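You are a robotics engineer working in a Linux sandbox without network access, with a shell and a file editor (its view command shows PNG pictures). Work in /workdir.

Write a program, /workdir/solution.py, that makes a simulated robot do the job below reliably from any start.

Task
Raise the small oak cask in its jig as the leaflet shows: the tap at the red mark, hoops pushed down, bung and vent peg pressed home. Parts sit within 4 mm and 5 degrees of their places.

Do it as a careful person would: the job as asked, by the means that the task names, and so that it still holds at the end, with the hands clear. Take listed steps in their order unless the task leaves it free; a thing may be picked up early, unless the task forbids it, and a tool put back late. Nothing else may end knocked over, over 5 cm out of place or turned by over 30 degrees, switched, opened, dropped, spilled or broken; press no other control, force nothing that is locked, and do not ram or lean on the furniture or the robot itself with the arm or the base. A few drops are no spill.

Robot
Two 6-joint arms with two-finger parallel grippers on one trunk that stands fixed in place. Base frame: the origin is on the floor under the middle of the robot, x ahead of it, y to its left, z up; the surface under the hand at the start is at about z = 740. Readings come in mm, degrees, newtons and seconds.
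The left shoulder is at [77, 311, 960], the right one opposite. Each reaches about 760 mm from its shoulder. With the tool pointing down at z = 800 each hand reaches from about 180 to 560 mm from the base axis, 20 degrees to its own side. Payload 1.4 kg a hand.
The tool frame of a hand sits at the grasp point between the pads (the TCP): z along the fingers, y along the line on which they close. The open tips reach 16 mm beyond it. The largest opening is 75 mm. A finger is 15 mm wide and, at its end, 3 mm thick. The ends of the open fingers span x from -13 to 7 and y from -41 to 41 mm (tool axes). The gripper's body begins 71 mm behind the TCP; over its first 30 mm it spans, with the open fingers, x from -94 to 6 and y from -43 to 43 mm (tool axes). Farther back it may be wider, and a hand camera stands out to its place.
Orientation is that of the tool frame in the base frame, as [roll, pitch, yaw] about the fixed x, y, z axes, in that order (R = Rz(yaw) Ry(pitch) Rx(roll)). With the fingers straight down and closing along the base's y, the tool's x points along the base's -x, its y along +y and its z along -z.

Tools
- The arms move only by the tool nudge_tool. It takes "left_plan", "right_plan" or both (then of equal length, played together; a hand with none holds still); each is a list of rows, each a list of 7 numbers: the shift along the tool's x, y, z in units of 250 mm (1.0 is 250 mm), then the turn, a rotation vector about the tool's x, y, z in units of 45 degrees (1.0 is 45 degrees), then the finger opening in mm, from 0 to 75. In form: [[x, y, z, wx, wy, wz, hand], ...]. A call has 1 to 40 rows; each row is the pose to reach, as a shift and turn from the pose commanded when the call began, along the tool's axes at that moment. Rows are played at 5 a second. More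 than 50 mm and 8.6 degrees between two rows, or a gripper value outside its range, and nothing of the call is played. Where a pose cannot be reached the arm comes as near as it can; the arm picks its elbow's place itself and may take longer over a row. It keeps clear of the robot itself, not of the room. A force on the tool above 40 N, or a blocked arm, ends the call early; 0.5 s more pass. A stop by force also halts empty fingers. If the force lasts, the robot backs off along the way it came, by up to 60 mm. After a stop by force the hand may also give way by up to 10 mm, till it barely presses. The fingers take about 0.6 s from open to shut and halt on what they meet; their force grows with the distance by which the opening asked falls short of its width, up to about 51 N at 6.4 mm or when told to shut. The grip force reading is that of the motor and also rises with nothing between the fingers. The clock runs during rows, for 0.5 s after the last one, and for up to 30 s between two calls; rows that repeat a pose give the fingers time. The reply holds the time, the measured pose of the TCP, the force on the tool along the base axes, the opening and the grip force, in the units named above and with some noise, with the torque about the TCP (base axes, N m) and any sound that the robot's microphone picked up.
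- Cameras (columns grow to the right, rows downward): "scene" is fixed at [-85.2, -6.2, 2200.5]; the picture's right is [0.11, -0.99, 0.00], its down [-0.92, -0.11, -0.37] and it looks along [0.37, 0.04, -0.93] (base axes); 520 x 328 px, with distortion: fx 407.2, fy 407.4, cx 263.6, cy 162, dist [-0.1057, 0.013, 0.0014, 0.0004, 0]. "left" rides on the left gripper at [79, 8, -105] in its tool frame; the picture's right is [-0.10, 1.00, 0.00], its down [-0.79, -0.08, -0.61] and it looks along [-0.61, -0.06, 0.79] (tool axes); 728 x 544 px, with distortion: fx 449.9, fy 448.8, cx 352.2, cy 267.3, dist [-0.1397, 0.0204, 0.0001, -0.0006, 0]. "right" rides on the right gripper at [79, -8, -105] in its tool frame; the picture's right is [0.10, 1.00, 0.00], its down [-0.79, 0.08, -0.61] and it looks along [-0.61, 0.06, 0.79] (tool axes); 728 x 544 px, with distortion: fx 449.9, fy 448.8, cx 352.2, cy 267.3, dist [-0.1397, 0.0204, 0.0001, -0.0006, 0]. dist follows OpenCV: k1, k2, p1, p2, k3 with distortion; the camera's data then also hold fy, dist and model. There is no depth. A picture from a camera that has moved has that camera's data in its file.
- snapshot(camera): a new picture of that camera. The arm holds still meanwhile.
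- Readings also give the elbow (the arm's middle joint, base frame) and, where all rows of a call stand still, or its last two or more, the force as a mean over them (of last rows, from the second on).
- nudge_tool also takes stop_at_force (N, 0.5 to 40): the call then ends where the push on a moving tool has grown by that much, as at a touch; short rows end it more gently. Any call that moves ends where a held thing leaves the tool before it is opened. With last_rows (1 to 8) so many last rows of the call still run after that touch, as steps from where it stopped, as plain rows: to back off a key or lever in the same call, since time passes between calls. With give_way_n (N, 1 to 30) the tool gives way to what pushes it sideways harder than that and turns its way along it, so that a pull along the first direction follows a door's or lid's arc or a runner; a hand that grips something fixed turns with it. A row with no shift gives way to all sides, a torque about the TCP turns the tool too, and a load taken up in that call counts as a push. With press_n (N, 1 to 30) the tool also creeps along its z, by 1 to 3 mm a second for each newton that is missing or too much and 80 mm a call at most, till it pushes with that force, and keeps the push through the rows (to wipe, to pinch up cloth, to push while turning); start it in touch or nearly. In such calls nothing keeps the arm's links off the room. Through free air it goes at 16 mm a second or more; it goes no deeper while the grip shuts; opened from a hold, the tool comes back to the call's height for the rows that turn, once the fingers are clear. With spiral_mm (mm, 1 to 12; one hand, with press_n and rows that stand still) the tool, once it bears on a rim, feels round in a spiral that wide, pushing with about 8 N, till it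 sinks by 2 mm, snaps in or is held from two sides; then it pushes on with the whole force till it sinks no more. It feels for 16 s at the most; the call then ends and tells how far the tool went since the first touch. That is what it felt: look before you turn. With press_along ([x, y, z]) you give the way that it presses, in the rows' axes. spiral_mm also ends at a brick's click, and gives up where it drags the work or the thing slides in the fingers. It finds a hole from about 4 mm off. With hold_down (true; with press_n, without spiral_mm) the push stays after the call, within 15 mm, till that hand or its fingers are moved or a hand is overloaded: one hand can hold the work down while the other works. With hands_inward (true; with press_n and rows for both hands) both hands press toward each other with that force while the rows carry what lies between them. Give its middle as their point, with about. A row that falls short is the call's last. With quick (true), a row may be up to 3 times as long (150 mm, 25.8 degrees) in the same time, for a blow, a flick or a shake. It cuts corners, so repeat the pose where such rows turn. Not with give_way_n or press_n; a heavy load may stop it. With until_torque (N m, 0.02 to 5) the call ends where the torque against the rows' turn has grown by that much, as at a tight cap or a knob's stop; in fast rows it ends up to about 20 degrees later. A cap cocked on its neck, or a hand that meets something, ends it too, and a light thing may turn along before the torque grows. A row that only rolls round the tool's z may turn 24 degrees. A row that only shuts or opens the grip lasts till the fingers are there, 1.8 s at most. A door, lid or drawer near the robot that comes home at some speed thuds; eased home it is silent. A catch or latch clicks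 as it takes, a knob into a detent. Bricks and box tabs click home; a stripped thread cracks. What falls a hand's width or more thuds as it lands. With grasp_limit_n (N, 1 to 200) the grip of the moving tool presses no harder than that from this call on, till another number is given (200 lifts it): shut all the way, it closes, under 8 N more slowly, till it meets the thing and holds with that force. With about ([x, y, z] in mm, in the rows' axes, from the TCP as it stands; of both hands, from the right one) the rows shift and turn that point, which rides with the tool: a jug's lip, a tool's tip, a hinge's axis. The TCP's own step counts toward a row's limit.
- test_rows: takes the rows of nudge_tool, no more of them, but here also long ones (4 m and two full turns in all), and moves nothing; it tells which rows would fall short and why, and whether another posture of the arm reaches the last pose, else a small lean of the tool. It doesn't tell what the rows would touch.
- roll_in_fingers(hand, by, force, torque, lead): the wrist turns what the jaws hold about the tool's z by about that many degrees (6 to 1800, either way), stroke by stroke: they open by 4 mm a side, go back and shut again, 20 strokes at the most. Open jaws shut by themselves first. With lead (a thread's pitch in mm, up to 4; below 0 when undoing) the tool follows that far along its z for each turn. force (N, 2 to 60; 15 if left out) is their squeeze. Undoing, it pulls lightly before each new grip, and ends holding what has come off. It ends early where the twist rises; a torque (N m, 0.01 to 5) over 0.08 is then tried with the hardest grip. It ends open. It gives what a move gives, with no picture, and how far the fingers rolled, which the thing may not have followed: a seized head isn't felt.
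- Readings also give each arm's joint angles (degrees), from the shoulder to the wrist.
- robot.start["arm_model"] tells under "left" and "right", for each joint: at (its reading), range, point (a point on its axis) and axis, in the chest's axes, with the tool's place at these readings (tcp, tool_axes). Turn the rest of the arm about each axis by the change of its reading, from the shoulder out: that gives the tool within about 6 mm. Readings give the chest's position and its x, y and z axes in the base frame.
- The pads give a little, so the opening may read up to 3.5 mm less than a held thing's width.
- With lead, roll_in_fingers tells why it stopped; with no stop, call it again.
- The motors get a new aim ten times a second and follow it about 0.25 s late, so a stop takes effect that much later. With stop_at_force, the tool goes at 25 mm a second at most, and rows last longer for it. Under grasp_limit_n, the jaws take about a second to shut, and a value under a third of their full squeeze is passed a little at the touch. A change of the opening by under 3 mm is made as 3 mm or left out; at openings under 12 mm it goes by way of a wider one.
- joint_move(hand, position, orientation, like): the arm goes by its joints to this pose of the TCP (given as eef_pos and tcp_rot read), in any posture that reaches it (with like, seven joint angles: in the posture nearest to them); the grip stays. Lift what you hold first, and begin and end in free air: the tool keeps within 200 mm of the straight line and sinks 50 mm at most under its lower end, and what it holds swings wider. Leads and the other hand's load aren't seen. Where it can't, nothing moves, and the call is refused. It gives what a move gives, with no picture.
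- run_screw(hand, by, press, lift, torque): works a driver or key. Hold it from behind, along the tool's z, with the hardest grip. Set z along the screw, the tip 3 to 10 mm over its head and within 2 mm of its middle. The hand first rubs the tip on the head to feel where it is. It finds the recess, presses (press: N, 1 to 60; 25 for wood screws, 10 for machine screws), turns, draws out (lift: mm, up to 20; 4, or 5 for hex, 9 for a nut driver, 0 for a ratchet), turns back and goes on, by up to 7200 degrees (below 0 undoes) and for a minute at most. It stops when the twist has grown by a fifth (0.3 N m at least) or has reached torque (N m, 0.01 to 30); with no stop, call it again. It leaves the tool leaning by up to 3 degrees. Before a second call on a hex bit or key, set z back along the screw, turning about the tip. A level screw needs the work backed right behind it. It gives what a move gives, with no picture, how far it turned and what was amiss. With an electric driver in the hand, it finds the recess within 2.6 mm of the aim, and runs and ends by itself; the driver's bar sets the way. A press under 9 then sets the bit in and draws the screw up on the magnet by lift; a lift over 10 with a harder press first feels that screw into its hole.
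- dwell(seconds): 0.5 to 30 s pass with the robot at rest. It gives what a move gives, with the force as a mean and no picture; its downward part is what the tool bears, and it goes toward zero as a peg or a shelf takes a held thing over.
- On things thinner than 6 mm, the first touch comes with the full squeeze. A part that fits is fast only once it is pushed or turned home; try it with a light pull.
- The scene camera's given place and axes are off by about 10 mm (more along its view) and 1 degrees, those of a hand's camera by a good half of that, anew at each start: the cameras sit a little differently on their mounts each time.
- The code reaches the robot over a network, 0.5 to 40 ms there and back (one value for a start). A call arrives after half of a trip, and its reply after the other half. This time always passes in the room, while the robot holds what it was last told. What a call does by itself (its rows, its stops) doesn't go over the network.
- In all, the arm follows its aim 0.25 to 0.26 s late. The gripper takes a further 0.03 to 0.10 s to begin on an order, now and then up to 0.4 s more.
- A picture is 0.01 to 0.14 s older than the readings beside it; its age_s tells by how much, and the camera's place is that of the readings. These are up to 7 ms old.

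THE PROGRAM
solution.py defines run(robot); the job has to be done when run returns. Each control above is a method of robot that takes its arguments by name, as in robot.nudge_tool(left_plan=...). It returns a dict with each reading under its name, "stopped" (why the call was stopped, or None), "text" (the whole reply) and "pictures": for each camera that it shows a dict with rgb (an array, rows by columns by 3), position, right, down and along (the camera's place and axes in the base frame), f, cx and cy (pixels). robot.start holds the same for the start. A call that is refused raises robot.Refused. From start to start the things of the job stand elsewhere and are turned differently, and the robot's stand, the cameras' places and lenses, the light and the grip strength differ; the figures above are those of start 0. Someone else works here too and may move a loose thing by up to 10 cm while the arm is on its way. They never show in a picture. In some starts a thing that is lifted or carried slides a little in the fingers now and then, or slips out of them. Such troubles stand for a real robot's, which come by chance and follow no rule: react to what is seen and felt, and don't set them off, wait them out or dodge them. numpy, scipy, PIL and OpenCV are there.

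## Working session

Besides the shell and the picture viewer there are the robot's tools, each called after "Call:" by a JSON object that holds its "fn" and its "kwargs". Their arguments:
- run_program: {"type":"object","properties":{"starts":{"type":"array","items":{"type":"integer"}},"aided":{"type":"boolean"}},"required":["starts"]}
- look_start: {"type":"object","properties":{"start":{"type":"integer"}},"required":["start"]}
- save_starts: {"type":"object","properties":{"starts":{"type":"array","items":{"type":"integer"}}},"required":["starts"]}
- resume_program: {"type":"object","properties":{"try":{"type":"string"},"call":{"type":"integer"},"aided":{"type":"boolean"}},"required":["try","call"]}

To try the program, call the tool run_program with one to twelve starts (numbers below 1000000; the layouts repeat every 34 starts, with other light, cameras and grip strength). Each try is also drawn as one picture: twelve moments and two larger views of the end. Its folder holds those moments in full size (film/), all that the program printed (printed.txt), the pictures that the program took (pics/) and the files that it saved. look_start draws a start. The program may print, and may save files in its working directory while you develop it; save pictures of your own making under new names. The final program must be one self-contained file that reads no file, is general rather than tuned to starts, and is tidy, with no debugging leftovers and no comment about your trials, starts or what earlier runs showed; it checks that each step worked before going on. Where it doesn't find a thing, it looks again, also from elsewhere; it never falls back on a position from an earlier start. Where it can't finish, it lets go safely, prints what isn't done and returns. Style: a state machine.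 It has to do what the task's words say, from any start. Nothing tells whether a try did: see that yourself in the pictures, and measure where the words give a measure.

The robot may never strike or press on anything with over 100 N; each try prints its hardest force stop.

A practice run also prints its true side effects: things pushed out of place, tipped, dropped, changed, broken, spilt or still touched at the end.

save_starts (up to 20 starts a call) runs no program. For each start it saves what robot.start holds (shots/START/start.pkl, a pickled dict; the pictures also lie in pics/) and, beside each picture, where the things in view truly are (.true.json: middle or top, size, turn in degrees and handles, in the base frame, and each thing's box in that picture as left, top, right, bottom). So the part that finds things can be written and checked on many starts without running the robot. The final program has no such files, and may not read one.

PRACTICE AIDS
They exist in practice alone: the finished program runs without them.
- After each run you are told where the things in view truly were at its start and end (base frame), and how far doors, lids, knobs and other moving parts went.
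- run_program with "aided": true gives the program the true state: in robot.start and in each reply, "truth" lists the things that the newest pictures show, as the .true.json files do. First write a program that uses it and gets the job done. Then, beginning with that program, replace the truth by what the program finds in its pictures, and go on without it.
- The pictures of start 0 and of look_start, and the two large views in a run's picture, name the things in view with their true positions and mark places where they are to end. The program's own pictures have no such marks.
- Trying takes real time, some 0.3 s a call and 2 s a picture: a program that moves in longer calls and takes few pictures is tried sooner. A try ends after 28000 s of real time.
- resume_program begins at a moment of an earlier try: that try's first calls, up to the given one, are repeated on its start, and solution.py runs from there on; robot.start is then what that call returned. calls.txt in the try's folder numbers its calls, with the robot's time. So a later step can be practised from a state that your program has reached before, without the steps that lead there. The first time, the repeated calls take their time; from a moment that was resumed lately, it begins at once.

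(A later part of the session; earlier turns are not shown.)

```bash
cd /workdir/dev; cat src/65_find* src/67_survey* src/82_fetch* src/85_steps*
```

```text
# ---------------------------------------------------------------- finding things

WHOLE_TABLE = (540.0, 40.0), (330.0, 600.0)


def refine(cell, views, body, sigma, riders=(), pivot=np.eye(4)):
    """Fits a body, with all that rides on it, to the three views that show it best. Returns how well it fits."""
    group = [body, *riders]
    points = apply(body.pose, body.shape.skin())

    def scene(view):
        return [other for other in cell.scene(view) if other not in group] + group

    def merit(view, shown):
        return -shown / norm(view.pose[:3, 3] - body.pose[:3, 3])

    views = sorted(views, key=lambda view: merit(view, view.shows(points)[1].mean()))[:6]
    if len(views) > 3:
        views = sorted(views, key=lambda view: merit(view, expect(view, body, scene(view)).firm.sum()))[:3]
    loose = Loose(body, sigma, pivot, riders)
    cameras = [Loose(view, [1.5, 1.5, 1.5, 0.3, 0.3, 0.3]) for view in views] if len(views) > 1 else []
    results = fit(views, group, scene, [loose, *cameras], [loose])
    for camera in cameras:
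        camera.set(np.zeros(6))
    result = results[body]
    result.riders = [results[rider].share for rider in riders]
    return result


def seen(result, least=0.62):
    return result is not None and result.share > least and result.count > 10


def vacant(cell, body, skip=()):
    """Whether a body is clear of all that is known."""
    points = apply(body.pose, 0.8 * body.shape.skin() * [1, 1, 0.5] + body.shape.middle * [0.2, 0.2, 0.5])
    return all(other.shape.distance(apply(inv(other.pose), points), np.zeros(len(points))).min() > -4
               and norm(other.pose[:3, 3] - body.pose[:3, 3]) > 15
               for other in cell.bodies.values() if other is not body and other not in skip)


def find_rack(cell, views, name, region=WHOLE_TABLE):
    """Adds a rack that is not known yet, and the staves that stand in it."""
    for at, _ in candidates(views, RACK, np.arange(-180, 0, 4), *region, 12, step=4.0):
        if not vacant(cell, Body(name, RACK, at)):
            continue
        trials = []
        for flip in (0, 180):
            rack = Body(name, RACK, at @ shift(*RACK.middle[:2], 0) @ turn(2, flip) @ shift(*-RACK.middle[:2], 0))
            staves = [Body(f"{name} stave {k}", STAVE, rack.pose @ socket, rack) for k, socket in enumerate(SOCKETS)]
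            result = refine(cell, views, rack, [6, 6, 0.3, 0.08, 0.08, 2.5], staves)
            trials.append((result.share + np.mean(result.riders), result, rack, staves))
        _, result, rack, staves = max(trials, key=lambda trial: trial[0])
        if seen(result) and np.median(result.riders) > 0.4 and vacant(cell, rack):
            cell.bodies.update({body.name: body for body in (rack, *staves)})
            return True
    return False


def find_tap(cell, views):
    """Marks the stave that shows brass on its round face."""
    def brass(stave):
        spots = apply(stave.pose, np.stack(grid([74, 82], [-3, 3], [40, 46]), -1))
        facing = [view for view in views if apply(inv(stave.pose), view.pose[:3, 3])[0] > 90]
        shown = [(view, *view.shows(spots)) for view in facing]
        return np.mean([view.chance([KIND["brass"]], pixels[None]).mean() for view, pixels, ok in shown if ok.all()] or [0])

    stave = max(cell.staves(), key=brass, default=None)
    if stave is None or brass(stave) < 0.25:
        return False
    stave.shape = TAP_STAVE
    return True


def find_flat(cell, views, name, shape, region=WHOLE_TABLE):
    """Adds a hoop or a lid that lies on the table, or moves it to where it lies now."""
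    with cell.without(cell.bodies.get(name)):
        for at, _ in candidates(views, shape, [0], *region, 6):
            trial = Body(name, shape, at)
            if vacant(cell, trial) and identify(cell, views, trial):
                break
        else:
            return False
    cell.bodies.setdefault(name, trial).pose = trial.pose
    return True


def identify(cell, views, body):
    """Fits a flat part near its supposed pose. The two lids differ only in their inner edges."""
    result = refine(cell, views, body, [6, 6, 0.5, 0.3, 0.3, 12 * (body.shape is BOTTOM)])
    if body.shape is BOTTOM and seen(result):
        turned = [Body(body.name, BOTTOM, body.pose @ turn(2, 36 * k)) for k in range(5)]
        fits = [(refine(cell, views, each, [0.7, 0.7, 0.3, 0.2, 0.2, 1]), each.pose) for each in turned]
        result, body.pose = max(fits, key=lambda pair: pair[0].faint)
    return seen(result) and (result.faint > 0.62 or body.shape not in (BOTTOM, HEAD))


def find_tray(cell, views, region=WHOLE_TABLE):
    """Adds the tray with the bung and the vent peg in it."""
    for spot, _ in candidates(views, BUNG, [0], *region, 3, shift(0, 0, TRAY_SEATS["bung"][2, 3])):
        for at, _ in candidates(views, TRAY, np.arange(-180, 0, 10), spot[:2, 3], (45, 45), 2):
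            yaw = heading(at[:, 0]) + 180 * (apply(inv(at), spot[:3, 3])[0] > 0)
            tray = Body("tray", TRAY, spot @ turn(2, yaw) @ inv(TRAY_SEATS["bung"]))
            riders = [Body(name, shape, tray.pose @ TRAY_SEATS[name], tray) for name, shape in (("bung", BUNG), ("peg", PEG))]
            result = refine(cell, views, tray, [4, 4, 0.5, 0.3, 0.3, 10], riders)
            if seen(result) and result.riders[0] > 0.5:
                cell.bodies.update({body.name: body for body in (tray, *riders)})
                return True
    return False


def find_leaflet(cell, views):
    """Puts the leaflet's fence at the near edge of the wide white patch beyond the jig."""
    x, y = np.arange(cell.bodies["jig"].pose[0, 3] + 110, 1000, 4), np.arange(-450, 650, 10)
    white = ndimage.binary_opening(mosaic(views, x, y, 0, [KIND["unknown"]])[0][0] > 0.4, np.ones((3, 8)))
    wide = np.flatnonzero(white.sum(1) > 18)
    if len(wide):
        span = y[white[wide[0]:wide[0] + 5].any(0)]
        cell.leaflet.shape = Shape().box(0, 200, span[0] - 15, span[-1] + 15, -20, 330, "unknown", False)
        cell.leaflet.pose = on_table(x[wide[0]] - 6, 0) @ turn(1, 12)


FLAT_PARTS = {"first iron hoop": IRON, "second iron hoop": IRON, "copper hoop": COPPER, "bottom": BOTTOM, "head": HEAD}
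SWEEPS = [{"left": [(430, 400), (660, 420), (660, 120), (500, 90)], "right": [(440, -380), (660, -250), (400, -130), (600, -30)]},
          {"left": [(350, 250), (550, 520), (750, 450), (700, 250), (720, 30)],
           "right": [(330, 0), (350, -300), (520, -470), (720, -330), (700, -100)]}]


def look_down(cell, arm, spot, distance=(300, 420)):
    """A picture of a spot on the table from as steeply above as the arm can get; None if it cannot."""
    target = np.r_[spot[:2], TABLE + 10]
    arm.local = np.eye(4)
    options = cell.viewpoints(arm, target, distance, (35, 88))
    options = options[arm.gaps(options) > 20] if len(options) else options
    if not len(options):
        return None
    steep = unit((arm.tool(options) @ arm.calibration.mount())[:, :3, 3] - target)[:, 2]
    clear = cell.visible(arm, options, target + ring(35, 0, 6), []).mean(1)
    try:
        arm.travel(options[np.argmax(steep + clear - np.abs(options[:, 4:]).sum(1) / 300)], 75)
    except NoWay:
        return None
    return cell.look(arm)


def find_all(cell, views):
    """Adds what is not known yet, and returns the names of what is still missing."""
    cell.renew(views)
    missing = [name for name in ("first rack", "second rack") if name not in cell.bodies and not find_rack(cell, views, name)]
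    if not any(stave.shape is TAP_STAVE for stave in cell.staves()) and not find_tap(cell, views):
        missing.append("tap stave")
    missing += [name for name, shape in FLAT_PARTS.items() if name not in cell.bodies and not find_flat(cell, views, name, shape)]
    if "tray" not in cell.bodies and not find_tray(cell, views):
        missing.append("tray")
    return missing


def survey(cell):
    """Sweeps the table with both hand cameras, calibrates the arms on the jig and finds all parts."""
    views = [cell.view_of(arm, cell.robot.start["pictures"][arm.hand]) for arm in cell.arms.values()]
    for view in views:
        cell.sight_fingers(view)
        cell.arms[view.hand].calibration.update(np.eye(4), np.zeros(3))
    for arm in sorted(cell.arms.values(), key=lambda arm: -arm.tool()[2, 3]):
        cell.park(arm)
    missing = ["jig"]
    for sweep in SWEEPS:
        for arm in cell.arms.values():
            views += filter(None, (look_down(cell, arm, spot) for spot in sweep[arm.hand]))
            if "jig" not in cell.bodies:
                at = next((at for at in map(cell.sight_jig, views[:-5:-1]) if at is not None), None)
                if at is not None:
                    cell.add("jig", JIG, at)
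            if "jig" in cell.bodies and len(arm.calibration.sightings) < 4:
                views += cell.calibrate(arm, (280, 380), 6 if cell.jig_free else 4)
                cell.jig_free = False
            cell.park(arm)
        missing = find_all(cell, views) if "jig" in cell.bodies else missing
        if not missing:
            find_leaflet(cell, views)
            first, second = cell.bodies["first iron hoop"], cell.bodies["second iron hoop"]
            if norm(first.centre() - cell.bodies["jig"].centre()) > norm(second.centre() - cell.bodies["jig"].centre()):
                first.pose, second.pose = second.pose, first.pose
            return
    raise Trouble("not found: " + ", ".join(missing))


# ---------------------------------------------------------------- parts that are hard to get at

def clearance(cell, body, poses):
    """How far a body would keep from all other things at each of some poses."""
    return cell.gaps(apply(poses, body.shape.skin()), 0.0, [body], floor=0)


def square_up(cell, move):
    """Turns the bottom where it lies, by closing the fingers askew on its bar."""
    arm, body = move.arm, move.body
    reach_for(cell, move)
    arm.shut(16, 17.0)
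    turned = arm.tool() @ inv(move.hold)
    body.pose = on_table(*turned[:2, 3], heading(turned[:, 0]), body.pose[2, 3] - TABLE)
    arm.set_opening(40)
    arm.slide(raised(arm.tool(), 30))
    if not locate(cell, [cell.look(arm)], [], body, [6, 6, 1, 0.3, 0.3, 6]):
        raise Trouble("the bottom has not turned as meant")


def shove(cell, body):
    """Pushes a part over the table toward an arm and into open space: a hoop from inside, anything else from behind."""
    arm = cell.nearest(body.centre())
    ways = np.concatenate([ring(length, 0, 36) for length in (45, 80)])
    gaps = np.array([clearance(cell, body, shift(*(share * ways).T) @ body.pose) for share in np.linspace(0, 1, 5)])
    far, aside = norm((body.centre() + ways - arm.kinematics.base)[:, :2]), np.abs(body.centre() + ways)[:, 1]
    costs = np.maximum(np.abs(far - 360), 40) + np.maximum(aside, 430) + 0.1 * norm(ways) - np.minimum(gaps[-1], 50) / 3
    free = np.flatnonzero(gaps.min(0) > np.minimum(gaps[0] - 1, 4))
    for way in ways[free[np.argsort(costs[free])]]:
        behind = ((body.centre() - apply(body.pose, body.shape.corners)) @ unit(way)).max()
        start, slack = (behind - 45, 35) if body.shape in (IRON, COPPER) else (-behind - 15, 10)
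        spot = np.r_[body.centre()[:2], TABLE + 6] + start * unit(way)
        if poke(cell, body, spot, [0 * way, way + slack * unit(way)], -3 * UP, 13):
            body.pose = raised(body.pose, way)
            return
    raise Trouble(f"the fingertips cannot get at the {body.name}")


def offer(cell, move):
    """Has the other arm, which holds the stave, present it to the move's arm."""
    giver = cell.other(move.arm)
    sight_held(cell, giver, [giver], [], 2.5)
    taking = strain(move.arm, MEETINGS @ move.grasp, move.pinch.lift)
    for hold in (inv(giver.grip), move.lifting.hold):
        posture = meeting(move.arm, move.body, strain(giver, MEETINGS @ hold, 0), taking)
        if posture is not None:
            return go(cell, giver, posture)
    raise Trouble(f"the {move.body.name} cannot be handed over as it is held")


def free_spots(cell, body, attitudes):
    """Poses in which a body would rest on the table in one of some attitudes, as far from all else as can be."""
    centred = [pose(T[:3, :3], -T[:3, :3] @ body.shape.middle) for T in attitudes]
    laid = np.array([raised(T, -apply(T, body.shape.corners)[:, 2].min()) for T in centred])
    spots = (on_table(*grid(range(330, 641, 30), range(-330, 511, 30), range(0, 360, 30)))[:, None] @ laid).reshape(-1, 4, 4)
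    gaps = clearance(cell, body, spots)
    return spots[gaps > min(45, 0.8 * gaps.max())]


def lay_down(cell, move, spots):
    """Puts the held part down on the best of some spots."""
    arm = move.arm
    spot = bring(cell, move, spots)
    arm.ease(spot @ inv(arm.grip), force=-UP, point=apply(arm.grip, move.body.shape.middle))
    let_go(arm, move.pinch)
    move.body.pose = spot


def plan_shift(cell, move):
    """A move that lays a part where another move can take it; None if there is none."""
    spots = free_spots(cell, move.body, [move.body.pose])
    costs = rate(move.arm, spots @ move.grasp, move.pinch.opening, move.pinch.lift, [move.body])
    spots = spots[np.argsort(costs)[:min(150, np.isfinite(costs).sum())]]
    shifting = plan_move(cell, move.body, spots) if len(spots) else None
    if not ready(shifting):
        return None
    shifting.spots = spots
    return shifting


def set_aside(cell, move):
    """Lays the held part on a free spot of the table, so that it cannot fall over if that can be done."""
    body = move.body
    with suppress(Trouble):
        return lay_down(cell, move, free_spots(cell, body, [resting(body.shape, *way) for way in FALLEN.get(body.shape, [(0, 0)])]))
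    lay_down(cell, move, free_spots(cell, body, [body.pose]))


# ---------------------------------------------------------------- putting parts in place

RIM = 165.0
SEATS = {"first iron hoop": 15.0, "bottom": 29.0, "copper hoop": 106.8, "second iron hoop": 145.0,
         "head": 153.0, "bung": 161.0, "peg": 176.0}
ENTRIES = {**SEATS, "copper hoop": RIM, "second iron hoop": RIM, "head": RIM, "bung": 174.0, "peg": 189.0}


def entries(cell, body):
    """The poses in which a part other than a stave may meet the jig or the cask."""
    return cell.bodies["jig"].pose @ shift(0, 0, ENTRIES[body.name]) @ (turn(2, [90, -90]) if body.shape is BOTTOM else AROUND)


def is_home(cell, body):
    """Whether a part is where it belongs in the end."""
    if body.name not in SEATS:
        foot = norm(apply(cell.bodies["jig"].pose @ SLOTS, [FOOT])[:, 0] - apply(body.pose, FOOT))
        return foot.min() < 3.5 and tilt(body.pose) < 7
    errors = untwist(inv(raised(entries(cell, body), SEATS[body.name] - ENTRIES[body.name])) @ body.pose)
    error = errors[np.abs(errors[:, 5]).argmin()]
    return norm(error[:3]) < 3.5 and (norm(error[3:]) < 4.5 or body.shape is not BOTTOM and tilt(body.pose) < 6)


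def lay_in_jig(cell, move):
    """Sets the held hoop or bottom down in the jig."""
    arm, body, anchors = move.arm, move.body, footing(cell)
    if body.shape is BOTTOM:
        sight_held(cell, arm, [arm], [], 2.5)
    target = bring(cell, move, entries(cell, body))
    for _ in range(3):
        for height, doubt in ((17, 2.5), (12, 1.0)):
            sight_held(cell, arm, [arm], anchors, doubt)
            steer(arm, raised(target, height), within=height / 12)
        bear(arm, raised(target, -1), -2.5 * UP, fade=6, tremor=1.8)
        if offset(target, body)[2] < 3:
            break
        arm.ease(raised(arm.tool(), 17))
    let_go(arm, move.pinch)
    body.pose = target
    if not locate(cell, [cell.look(arm)], anchors, body, [1, 1, 0.3, 0.3, 0.3, 1.5 * (body.shape is BOTTOM)]) or not is_home(cell, body):
        raise Trouble(f"the {body.name} is not seen to lie as it should")
    body.pose = target @ twist(untwist(inv(target) @ body.pose) * [1, 1, 0, 0, 0, 1] * (body.shape is BOTTOM))


def feel_for_groove(arm, seat, tip, free_side):
    """Puts the held stave's foot on the hoop, slides it inward until it drops, and lets it down along the hoop.

    The touch on the hoop tells the seat's height better than sight does. Returns the foot's offset and the seat as felt.
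    """
    def foot():
        return offset(seat, arm.held, FOOT)

    def push(x, y, z, outward, down, fade=2):
        bear(arm, seat @ shift(x, y * free_side, z) @ tip, [outward, 0, -down], FOOT, fade)

    push(6, 0, 19, 0, 1.2)
    touch = foot()[2]
    if abs(touch - 20.7) > 2 and touch > 11:
        push(6, 0, touch - 3, 0, 1.2)
        if foot()[2] > touch - 1.5:
            seat = raised(seat, foot()[2] - 20.5)
    for side, inward, down in ((0, 0.5, 1.6), (1.5, 0.9, 1.6), (1.5, 0.3, 3), (3.5, 1.4, 1.6), (3, 0.3, 3), (-2, 1.4, 2), (-1.5, 0.3, 4)):
        if foot()[2] > 17.5 and foot()[0] > -8:
            push(0, side, 19.5, -inward, down)
    for side, outward, down in ((0, 0.1, 1), (1.5, 0.6, 2.5), (-1.5, -0.3, 4), (0, 0, 7)):
        before = np.inf
        while (down == 1 or foot()[2] > 2.8) and foot()[0] < 3.5 + 20 * (down == 1) and foot()[2] < min(18.5, before - 1.5):
            before = foot()[2]
            push(0.3, side, max(before - 4, 0), outward, down, 1)
    return foot(), seat


def stand_in_slot(cell, move):
    """Sets the held stave in its slot, while the other arm watches. Returns whether it is clearly seen to stand there."""
    arm, other, stave, jig, anchors = move.arm, cell.other(move.arm), move.body, cell.bodies["jig"], footing(cell)
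    seat, way = jig.pose @ SLOTS[move.slot], way_in(cell, move.slot)
    stations = seat @ shift(*np.array([way * [1.5, 1.5, 1], way, [6, 0, 27], [0, 0, 0]]).T)
    planned, room = arm.calibration.solve(stations @ within_reach(arm, stations[1:], FOOT) @ inv(arm.grip))
    first = 0 if room[0] > 8 and arm.gaps(planned[:1], skip=[other])[0] > 6 else 1
    go(cell, arm, planned[first])
    marks = np.r_[apply(stave.pose, [(62, y, z) for y in (-17, 17) for z in (0, 5, 60, 135)]),
                  apply(seat, [(66, y, 22) for y in (-25, 0, 25)]), apply(jig.pose, ring(100, 14, 4, 45))]
    eyes = [other] * watch(cell, other, marks, [stave], planned[first:], 1.5 * arm.tool()[:3, 1]) + [arm]
    sight_held(cell, arm, eyes, anchors, 1.3)
    aim = seat
    for attempt in range(5):
        tip = within_reach(arm, stations[2:], FOOT)
        for x in (15, 6, 6, 6) if way[0] > 12 and attempt == 0 else (6, 6, 6):
            steer(arm, aim @ shift(x, 0, 27) @ tip, FOOT, 1.8, 2)
            sight_held(cell, arm, eyes if attempt else eyes[:1], anchors, 0.6)
            if (np.abs(offset(aim, stave, FOOT)[:2] - [6, 0]) < [3, 2]).all():
                break
        foot, felt = feel_for_groove(arm, aim, tip, (np.sign(way[1]) or 1) * (-1) ** (attempt // 2))
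        if foot[2] < 3.5:
            break
        arm.ease(np.array([raised(stave.pose, 29 - foot[2]), felt @ shift(8, 0, 29) @ tip]) @ inv(arm.grip), fade=0)
        outside, inside = foot[2] < 11 and foot[0] > 2, foot[2] > 17 and foot[0] < 3
        aim = aim @ shift(5 * int(inside) - 6 * int(outside), 0, 0)
    else:
        arm.ease(stations[1] @ tip @ inv(arm.grip), fade=0)
        raise Trouble(f"the {stave.name} has not gone into the groove")
    if abs(foot[1]) > 1.5:
        bear(arm, felt @ shift(0, -0.5 * foot[1], foot[2]) @ tip, [0, 0, -0.9], FOOT, 4)
    let_go(arm, move.pinch)
    stave.pose = seat
    return seen(locate(cell, [cell.look(eyes[0])], anchors, stave, STANDING, shift(*FOOT)))
```

```bash
cd /workdir/dev; cat src/35_parts* src/36_parts* src/40_sight*; cat ed.py
```

```text
FINGER_FRONT = np.array([[6.3, 1.6, 15.8], [6.4, 4.06, 5.0], [6.7, 7.0, -12.9], [6.0, 18.3, -37.5], [8.0, 23.7, -57.0]])
FINGER_BACK = np.array([[-3.9, -0.3, 15.8], [-14.15, -0.3, 5.0], [-30.0, 0.6, -12.9], [-46.5, 0.8, -37.5], [-80.0, 0.6, -57.0]])


@lru_cache(60)
def hand_shape(width):
    """The gripper in its tool frame at an opening; only the finger edges that are known well are marked."""
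    shape = Shape(3.0)
    for side in (1, -1):
        front, back = [(line + [0, width / 2, 0]) * [1, side, 1] for line in (FINGER_FRONT, FINGER_BACK)]
        inner, outer = front.copy(), back.copy()
        inner[:, 1] = side * width / 2
        outer[:, 1] += side * np.array([1.9, 3.5, 4.5, 8.0, 20.0])
        for k in range(4):
            shape.block(np.concatenate([line[k:k + 2] for line in (front, back, inner, outer)]), "hand", False)
            shape.line(front[k], front[k + 1])
            if k < 3 and width > 45:
                shape.line(back[k], back[k + 1])
        shape.line(front[0], inner[0] - [0, side * 0.2, 0])
    shape.box(-96, 8, -45, 45, -86, -57, "unknown", False)
    return shape.box(-80, -10, -35, 35, -240, -86, "unknown", False)


def stave_shape(tap):
    """A stave in the cask's frame: it stands on z = 0 with its round face toward +x."""
    shape, half = Shape(4.5), np.radians(17.85)

    def section(z, outer):
        a = np.linspace(-half, half, 7)
        return np.r_[np.c_[outer * np.cos(a), outer * np.sin(a), np.full(7, z)],
                     [(52.8, side * 52.8 * np.tan(half), z) for side in (1, -1)]]

    for run in STAVE_RUNS:
        for lower, upper in zip(run, run[1:]):
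            shape.block(np.r_[section(*lower), section(*upper)], "oak")
    angles = np.linspace(-half, half, 5)
    for pair in zip(angles, angles[1:]):
        shape.block([(r * np.cos(a), r * np.sin(a), z) for a in pair for r, z in STAVE_RIM], "oak")
    for box in TAP if tap else ():
        shape.box(*box, "brass", False)
    return shape


STAVE_RUNS = [[(0, 62.4), (20.5, 62.4)], [(20.5, 64), (42, 68.1), (62, 70.1), (91.8, 70.1)],
              [(91.8, 67.6), (107, 67.2), (130, 65)], [(130, 62.5), (142, 62.3)]]
STAVE_RIM = [(62.3, 142), (62, 146), (60.6, 150), (57, 150), (56.5, 142)]
TAP = [(66, 97, -7.5, 7.5, 34, 50), (83, 93, -4.5, 4.5, 27, 36), (84, 92, -15, 15, 50, 59)]
STAVE, TAP_STAVE = stave_shape(False), stave_shape(True)
FOOT = np.array([57.6, 0.0, 0.0])
JIG = (Shape().box(-95, 90, -90, 90, 0, 14, "jig").tube(68.3, 75.3, 13, 22, "jig")
       .prism(ring(55.4, 0, 10, 18), 13, 28, "jig").prism([(-93.7, -12.3), (-93.7, 12.3), (-76.5, 0)], 14.7, 15, "mark"))
IRON = Shape().tube(62.7, 64.85, 0, 20, "iron")
COPPER = Shape().tube(67.8, 69.3, 0, 16, "copper")
BOTTOM = Shape().prism(ring(55.3, 0, 10), 0, 8.3, "lid").box(-40, 40, -8, 8, 1, 22, "lid")
HEAD = Shape(6.0).tube(10.3, 55.7, 0, 8, "lid").tube(10.3, 18.8, 1, 21, "lid")
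BUNG = Shape(3.0).tube(4.1, 14.6, 13, 28, "rubber").tube(4.1, 10, 0, 13.5, "rubber")
PEG = Shape(2.5).tube(0, 6, 13, 36.5, "pine").tube(0, 4, 0, 13.5, "pine")
RACK = Shape().box(-135.5, 135.5, -27, 37.1, 0, 26.2, "pine")
TRAY = Shape(5.0).box(-50, 50, -22, 22, 0, 19.4, "pine")
SOCKETS = [shift(52 * k, 1, 6) @ turn(2, -90) @ turn(1, 1.0) @ shift(-61, 0, 0) for k in range(-2, 3)]
TRAY_SEATS = {"bung": shift(-25.5, 0, 7), "peg": shift(24, 0, 7)}
WEIGHTS = {STAVE: 0.45, TAP_STAVE: 0.6, IRON: 1.2, COPPER: 0.85, BOTTOM: 0.55, HEAD: 0.55, BUNG: 0.1, PEG: 0.0}


def resting(shape, roll, pitch):
    """The pose of a shape that is rolled about its z, tipped over, and laid on the plane z = 0."""
    turned = turn(1, -pitch) @ turn(2, roll) @ shift(*-shape.middle)
    return shift(0, 0, -apply(turned, shape.corners)[:, 2].min()) @ turned


FALLEN = {STAVE: [(0, 90), (180, 90), (108, 90), (-108, 90)], TAP_STAVE: [(0, 90), (180, 110), (85, 90), (-85, 90)],
          BUNG: [(0, 0), (0, 90)], PEG: [(0, 0), (0, 90)]}


# ---------------------------------------------------------------- sight

class View:
    """One picture, and the pose of the camera that took it."""

    def __init__(self, picture, at, hand=None):
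        self.rgb = picture["rgb"]
        self.pose, self.hand = at, hand
        self.focal = np.array([picture["f"], picture.get("fy", picture["f"])], np.float32)
        self.centre = np.array([picture["cx"], picture["cy"]], np.float32)
        self.lens = [float(k) for k in picture.get("dist", [0] * 5)]
        self.size = np.array([self.rgb.shape[1], self.rgb.shape[0] * (0.79 if hand else 1)])
        self.covered = np.zeros(self.rgb.shape[:2], np.uint8)

    @lru_cache(4)
    def light(self):
        """The picture in linear light, and its logarithm."""
        linear = cv2.GaussianBlur(cv2.LUT(self.rgb, np.float32(np.linspace(0, 1, 256) ** 2.2)), (0, 0), 0.7)
        return linear, cv2.log(255 * cv2.pow(linear, 1 / 2.2) + 8)

    def cover(self, blocks):
        """Marks the pixels that convex blocks hide, each given by its corners."""
        for corners in blocks:
            outline = cv2.convexHull(self.project(corners).astype(np.int32))
            cv2.fillConvexPoly(self.covered, outline, 1)
            cv2.polylines(self.covered, [outline], True, 1, 8)

    def pixels(self, points):
        """Where points given in the camera's frame appear."""
        depth = np.maximum(points[..., 2], 1.0)
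        x, y = points[..., 0] / depth, points[..., 1] / depth
        r = np.minimum(x * x + y * y, 2.0)
        k1, k2, p1, p2, k3 = self.lens
        gain = 1 + r * (k1 + r * (k2 + r * k3))
        bent = [x * gain + 2 * p1 * x * y + p2 * (r + 2 * x * x), y * gain + p1 * (r + 2 * y * y) + 2 * p2 * x * y]
        return np.stack(bent, -1) * self.focal + self.centre

    def project(self, points):
        return self.pixels(apply(inv(self.pose), points))

    def inside(self, pixels, border=5):
        return ((pixels > border) & (pixels < self.size - border)).all(-1)

    @lru_cache(32)
    def materials(self):
        """How likely each material is at each pixel (0 to 255); a hand camera's picture is halved for this."""
        tones = self.light()[1] @ TO_TONES.astype(np.float32)
        pixels, shown = self.shows(np.stack(grid(np.arange(230, 740, 9), np.arange(-480, 560, 9), [TABLE]), -1))
        bare = sample(tones, pixels[None, shown if shown.sum() > 50 else slice(None)])[0]
        common = np.median(bare, 0)
        for _ in range(3):
            common = np.median(bare[np.argsort(norm((bare - common) * [0.2, 1, 1]))[:len(bare) // 2]], 0)
        tones = (cv2.pyrDown(tones) if self.hand else tones) - common
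        odds = []
        for kind, tone in enumerate(np.float32(TONES)):
            away = tones - tone
            away[..., 0] -= np.clip(away[..., 0], 0.2 * (kind == KIND["table"]), TOP_LIGHT)
            odds.append(cv2.pow(1 + (away * away) @ np.float32([0.2, 0.055, 0.07]) ** -2 / 6, -5))
        return np.uint8(255 * np.array(odds) / (sum(odds) + 0.003))

    def chance(self, kinds, pixels):
        """How likely it is that the pixels show one of some materials."""
        return sample(self.materials()[kinds].sum(0, np.float32), pixels / (2 if self.hand else 1)) / 255

    def shows(self, points):
        """Pixels of points, and which of them lie in the picture and clear of the fingers."""
        seen = apply(inv(self.pose), points)
        pixels = self.pixels(seen)
        shown = self.inside(pixels) & (norm(seen[..., :2]) < 1.3 * seen[..., 2])
        return pixels, shown & (sample(self.covered, pixels.reshape(-1, pixels.shape[-2], 2)).reshape(shown.shape) == 0)

    @lru_cache(3)
    def slopes(self, blur):
        """Steps of log colour to the right and downward, at a scale of so many pixels."""
        soft = cv2.GaussianBlur(self.light()[1], (0, 0), blur)
        return [cv2.Sobel(soft, -1, dx, 1 - dx, ksize=1, scale=1.25 * np.hypot(blur, 1.5)) for dx in (1, 0)]


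def sample(image, pixels):
    pixels = np.ascontiguousarray(pixels, np.float32)
    return cv2.remap(image, pixels, None, cv2.INTER_LINEAR, borderMode=cv2.BORDER_REPLICATE)


def cast(scene, eye, rays):
    """Depth, material and normal of what each ray meets first, the table included."""
    depth = np.where(rays[:, 2] < -1e-3, (TABLE - eye[2]) / np.minimum(rays[:, 2], -1e-3), 1e4)
    beyond = (np.abs(eye[:2] + rays[:, :2] * depth[:, None] - [510, 80]) > [370, 580]).any(1)
    kind, normal = np.where(beyond, KIND["unknown"], KIND["table"]), np.tile(UP, (len(rays), 1))
    for body in scene:
        R = body.pose[:3, :3]
        t, material, facing = body.shape.cast(apply(inv(body.pose), eye), rays @ R)
        closer = t < depth
        depth[closer], kind[closer], normal[closer] = t[closer], material[closer], facing[closer] @ R.T
    return depth, kind, normal


def expect(view, body, scene, most=420):
    """The edges of a body that should show in a view, each with the colour step to look for."""
    to_camera = inv(view.pose) @ body.pose
    points, along = body.shape.outline(inv(to_camera)[:3, 3])
    seen, along = apply(to_camera, points), along @ to_camera[:3, :3].T
    across = np.cross(unit(seen), along)
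    keep = np.flatnonzero((seen[:, 2] > 40) & view.inside(view.pixels(seen)) & (norm(across) > 0.25))
    keep = keep[np.linspace(0, len(keep) - 1, min(len(keep), 2 * most)).astype(int)]
    points, seen, along, across = points[keep], seen[keep], along[keep], unit(across[keep])
    reach = norm(seen)
    probes = unit(seen) + np.multiply.outer(np.array([0.4, -0.4, 2.2, -2.2]) / view.focal[0], across)
    depth, kind, normal = cast(scene, view.pose[:3, 3], unit(probes).reshape(-1, 3) @ view.pose[:3, :3].T)
    depth, kind, normal = depth.reshape(4, -1), kind.reshape(4, -1), normal.reshape(4, -1, 3)
    shown = np.abs(np.minimum(depth[0], depth[1]) - reach) < 2.5
    differs = (kind[0] != kind[1]) | (np.abs(depth[0] - depth[1]) > 4) | ((normal[0] * normal[1]).sum(1) < 0.8)
    vague = kind == KIND["unknown"]
    clean = (kind[:2] == kind[2:]).all(0) & (depth > reach + np.where(vague, 25, -12)).all(0)
    colour = COLOURS[kind] + TOP_LIGHT * normal[..., 2:]
    step = (colour[0] + colour[2] - colour[1] - colour[3]) / 2
    light = step.mean(1, keepdims=True)
    probe = unit((step - light) / 0.08 ** 2 + light / 0.33 ** 2)
    signed = ((kind[0] != kind[1]) | (np.abs(light[:, 0]) > 0.17)) & ~vague.any(0)
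    probe[~signed] = unit([1, 1, 1])
    pixels = view.pixels(seen)
    tangent = unit(view.pixels(seen + along) - pixels)
    normal = np.c_[-tangent[:, 1], tangent[:, 0]]
    normal *= np.sign(((view.pixels(seen + across) - pixels) * normal).sum(1))[:, None]
    keep = np.flatnonzero(shown & differs & clean)
    keep = keep[np.linspace(0, len(keep) - 1, min(len(keep), most)).astype(int)]
    return SimpleNamespace(
        view=view, body=body, points=points[keep], pixels=pixels[keep], normal=normal[keep], probe=probe[keep],
        size=np.clip((step * probe).sum(1) * signed, 0.25, 0.6)[keep], signed=signed[keep], firm=(kind[0] != kind[1])[keep])


def measure(edges, reach):
    """Adds to expected edges the four likeliest offsets (pixels along their normals) and their strengths."""
    count = len(edges.points)
    steps = np.arange(-reach - 1, reach + 2)
    tangent = edges.normal[:, ::-1] * [-1, 1]
    at = (edges.pixels[:, None, None] + edges.normal[:, None, None] * steps[:, None, None]
          + tangent[:, None, None] * np.linspace(-2.4, 2.4, 5)[:, None]).reshape(count, -1, 2)
    linear, log = [sample(image, at).reshape(count, -1, 5, 3).mean(2) for image in edges.view.light()]
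    response = ((log[:, 2:] - log[:, :-2]) * edges.probe[:, None]).sum(2) / (0.3 * edges.size[:, None])
    response = np.where(edges.signed[:, None], response, np.abs(response))
    peak = np.where((response == ndimage.maximum_filter1d(response, 3, axis=1)) & (response > 0.3), response, 0)
    peak[:, [0, -1]] = 0
    rows, best = np.arange(count)[:, None], np.argsort(-peak, axis=1)[:, :4]
    edges.strength = np.minimum(peak[rows, best], 1) ** 1.5 * np.where(edges.firm, 1, 0.6)[:, None]
    best = np.clip(best, 2, 2 * reach - 2)
    change = (linear[:, 2:] - linear[:, :-2]) / (linear.mean(1, keepdims=True) + 1e-3)
    curve = np.stack([(change[rows, best + k] * change[rows, best]).sum(2) for k in range(-2, 3)], -1)
    top = curve[..., 1:4].argmax(-1) + 1
    a, b, c = [np.take_along_axis(curve, (top + k)[..., None], -1)[..., 0] for k in (-1, 0, 1)]
    edges.offset = best + top - 2 - reach + np.clip(0.5 * (c - a) / np.maximum(2 * b - a - c, 1e-9), -0.7, 0.7)
    return edges


class Loose:
    """Lets the pose of a body or a view vary: by so many mm and degrees (one sigma) in a pivot frame."""

    def __init__(self, thing, sigma, pivot=np.eye(4), riders=()):
        self.thing, self.sigma = thing, np.asarray(sigma, float)
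        self.frame = thing.pose @ pivot
        self.seats = {item: inv(self.frame) @ item.pose for item in (thing, *riders)}
        self.state, self.covariance = np.zeros(6), np.eye(6)

    def poses(self, item, states):
        return self.frame @ twist(states * self.sigma) @ self.seats[item]

    def set(self, state):
        self.state = state
        for item in self.seats:
            item.pose = self.poses(item, state)

    def moves(self, edges):
        return edges.view in self.seats or edges.body in self.seats

    def pixels(self, edges, states):
        camera, body = [self.poses(item, states) if item in self.seats else item.pose for item in (edges.view, edges.body)]
        return edges.view.pixels(apply(inv(camera) @ body, edges.points))


def thin(edges, count):
    """The firmest edges, at most so many."""
    order = np.flatnonzero(edges.firm if edges.firm.sum() > 25 else np.ones_like(edges.firm))
    order = order[np.linspace(0, len(order) - 1, min(len(order), count)).astype(int)]
    return SimpleNamespace(**{k: v[order] if isinstance(v, np.ndarray) else v for k, v in vars(edges).items()})


def agreement(edges, pixels, blur):
    """How well the picture shows the expected steps at each set of pixels, summed over the edges."""
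    right, down = [sample(slope, pixels) for slope in edges.view.slopes(blur)]
    response = ((right * edges.normal[:, :1] + down * edges.normal[:, 1:]) * edges.probe).sum(-1) / edges.size
    response = np.where(edges.signed, response, 0.5 * np.abs(response))
    return (np.clip(response, -0.2, 0.8) * edges.view.inside(pixels, 2)).sum(-1)


def close_in(loose, expected):
    """Coarse step: draws poses from the prior and closes in on those that suit the pictures best."""
    expected = [thin(e, max(30, 130 // len(expected))) for e in expected]
    rng = np.random.default_rng(0)
    states = np.r_[[loose.state], rng.normal(size=(2500, 6)) * 1.2]
    for blur, spread in ((5.0, 0.3), (3.0, 0.15), (2.0, 0.07), (1.5, 0.0)):
        score = sum(agreement(e, loose.pixels(e, states), blur) for e in expected) - 0.25 * (states ** 2).sum(1)
        best = states[np.argsort(-score)[:30]]
        states = np.r_[best, best[(rng.random(1200) ** 2 * 30).astype(int)] + spread * rng.normal(size=(1200, 6))]
    loose.set(best[0])


def shares(residual, strength, scale):
    weight = strength * np.exp(-0.5 * (residual / scale) ** 2)
    return weight / (weight.sum(1, keepdims=True) + 0.12)


def fit(views, bodies, scene, loose, coarse=()):
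    """Moves the loose things until the edges of the bodies lie on the edges in the pictures.

    scene(view) lists all that the view may show. Returns for each body the share of its edges against other
    materials that were found, their number, and the share found of the fainter edges within it.
    """
    def expected(wanted=lambda view, body: True):
        pairs = [(view, body) for view in views for body in bodies if wanted(view, body)]
        return [e for e in (expect(view, body, scene(view)) for view, body in pairs) if len(e.points) > 3]

    for k, item in enumerate(coarse):
        unsure = [thing for later in coarse[k + 1:] for thing in later.seats]
        edges = expected(lambda view, body: (body in item.seats) != (view in item.seats) and body not in unsure)
        if edges:
            close_in(item, edges)
    nudges = np.r_[np.zeros((1, 6)), 1e-3 * np.eye(6)]
    size = 6 * len(loose)
    for reach, scales in ((11, (5, 4, 3, 2.5)), (6, (2, 1.5, 1.2, 1.2, 1.2))):
        marks = [measure(e, reach) for e in expected()]
        for scale in scales:
            A, b = np.eye(size), -np.concatenate([np.zeros(0)] + [item.state for item in loose])
            for e in marks:
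                J = np.zeros((len(e.points), size))
                for k, item in enumerate(loose):
                    if item.moves(e):
                        moved = item.pixels(e, item.state + nudges)
                        J[:, 6 * k:6 * k + 6] = 1e3 * ((moved[1:] - moved[0]) * e.normal).sum(-1).T
                now = ((e.view.project(apply(e.body.pose, e.points)) - e.pixels) * e.normal).sum(1)
                residual = e.offset - now[:, None]
                e.found = shares(residual, e.strength, scale)
                weight = e.found / (0.8 * scale ** 2)
                A += (J.T * weight.sum(1)) @ J
                b += J.T @ (weight * residual).sum(1)
            covariance = inv(A)
            for k, item in enumerate(loose):
                part = slice(6 * k, 6 * k + 6)
                item.set(item.state + (1.3 if scale > 1.2 else 1) * covariance[part] @ b)
                item.covariance = covariance[part, part] * np.outer(item.sigma, item.sigma)
    result = {}
    for body in bodies:
        found, firm = np.hstack([np.zeros((2, 0))] + [[e.found.sum(1), e.firm] for e in marks if e.body is body])
        share, faint, overall = [(found * part).sum() / (0.88 * part.sum() + 2) for part in (firm, 1 - firm, 1 + 0 * firm)]
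        result[body] = SimpleNamespace(share=share, faint=faint, overall=overall, count=int(firm.sum()))
    return result


def mosaic(views, x, y, z, kinds):
    """Maps at height z of how likely some materials are, and of how well each place was seen."""
    points = np.stack(grid(x, y, [TABLE + z]), -1).reshape(len(x), len(y), 3)
    likely, weight = np.zeros((len(kinds), len(x), len(y))), np.full((len(x), len(y)), 1e-3)
    for view in views:
        pixels, shown = view.shows(points)
        steep = shown * unit(view.pose[:3, 3] - points)[..., 2] ** 3
        likely += [steep * view.chance(WOODS if kind in WOODS else [kind], pixels) for kind in kinds]
        weight += steep
    return np.float32(likely / weight), weight


def candidates(views, shape, yaws, middle, reach, count, rest=np.eye(4), step=2.5):
    """The likeliest poses of a shape that rests on the table in a given way, from the colours in the views."""
    x, y = [np.arange(c - r, c + r, step) for c, r in zip(middle, reach)]
    corners = apply(rest, shape.corners)
    _, width, height = np.ptp(corners, axis=0)
    kinds = sorted({*shape.kinds, *(tube[4] for tube in shape.tubes)} - {KIND["unknown"]})
    likely, weight = mosaic(views, x, y, corners[:, 2].min() + 0.6 * height, kinds + [KIND["oak"]])
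    hidden = np.float32(np.where(weight < 0.01, 0.35, 0.5 * likely[-1]))
    size = int((norm(corners[:, :2]).max() + 0.5 * height + 14) / step)
    down = np.stack(grid(*[np.arange(-size, size + 1) * step] * 2, [-1e4]), -1)
    scores = []
    for yaw in yaws:
        back = inv(turn(2, yaw) @ rest)
        depth, kind, _ = [a.reshape(2 * size + 1, -1) for a in shape.cast(apply(back, UP * 1e4), unit(down) @ back[:3, :3].T)]
        solid = np.isfinite(depth)
        gap = ndimage.distance_transform_edt(~solid) * step
        around = np.minimum(gap / (0.5 * height), 1) * (gap < 0.5 * height + 12)
        score = 0
        for material, alike in zip(kinds, likely):
            on = solid & (kind == material)
            inside, outside = [cv2.filter2D(image, -1, np.float32(part / max(part.sum(), 1)), borderType=cv2.BORDER_CONSTANT)
                               for image, part in ((alike + hidden, on), (alike, around))]
            score = score + (inside - outside) * (1 if on.sum() > 0.1 * solid.sum() else 0.3)
        scores.append(score)
    scores, found = np.array(scores), []
    while len(found) < count and scores.max() > 0.12:
        k, i, j = np.unravel_index(scores.argmax(), scores.shape)
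        found.append((on_table(x[i], y[j], yaws[k]) @ rest, scores[k, i, j]))
        scores[:, np.hypot(x[:, None] - x[i], y - y[j]) < max(12, 0.3 * width)] = 0
    return found
import re
def sub(f,a,b,n=1):
    s=open('/workdir/dev/src/'+f).read(); assert s.count(a)>=1,(f,a)
    if n: assert s.count(a)==n,(f,a,s.count(a))
    open('/workdir/dev/src/'+f,'w').write(s.replace(a,b))
def cut(f,start,end,new=''):
    s=open('/workdir/dev/src/'+f).read(); i=s.index(start); j=s.index(end,i+1) if end else len(s)
    open('/workdir/dev/src/'+f,'w').write(s[:i]+new+s[j:])
def app(f,t): open('/workdir/dev/src/'+f,'a').write(t)
```

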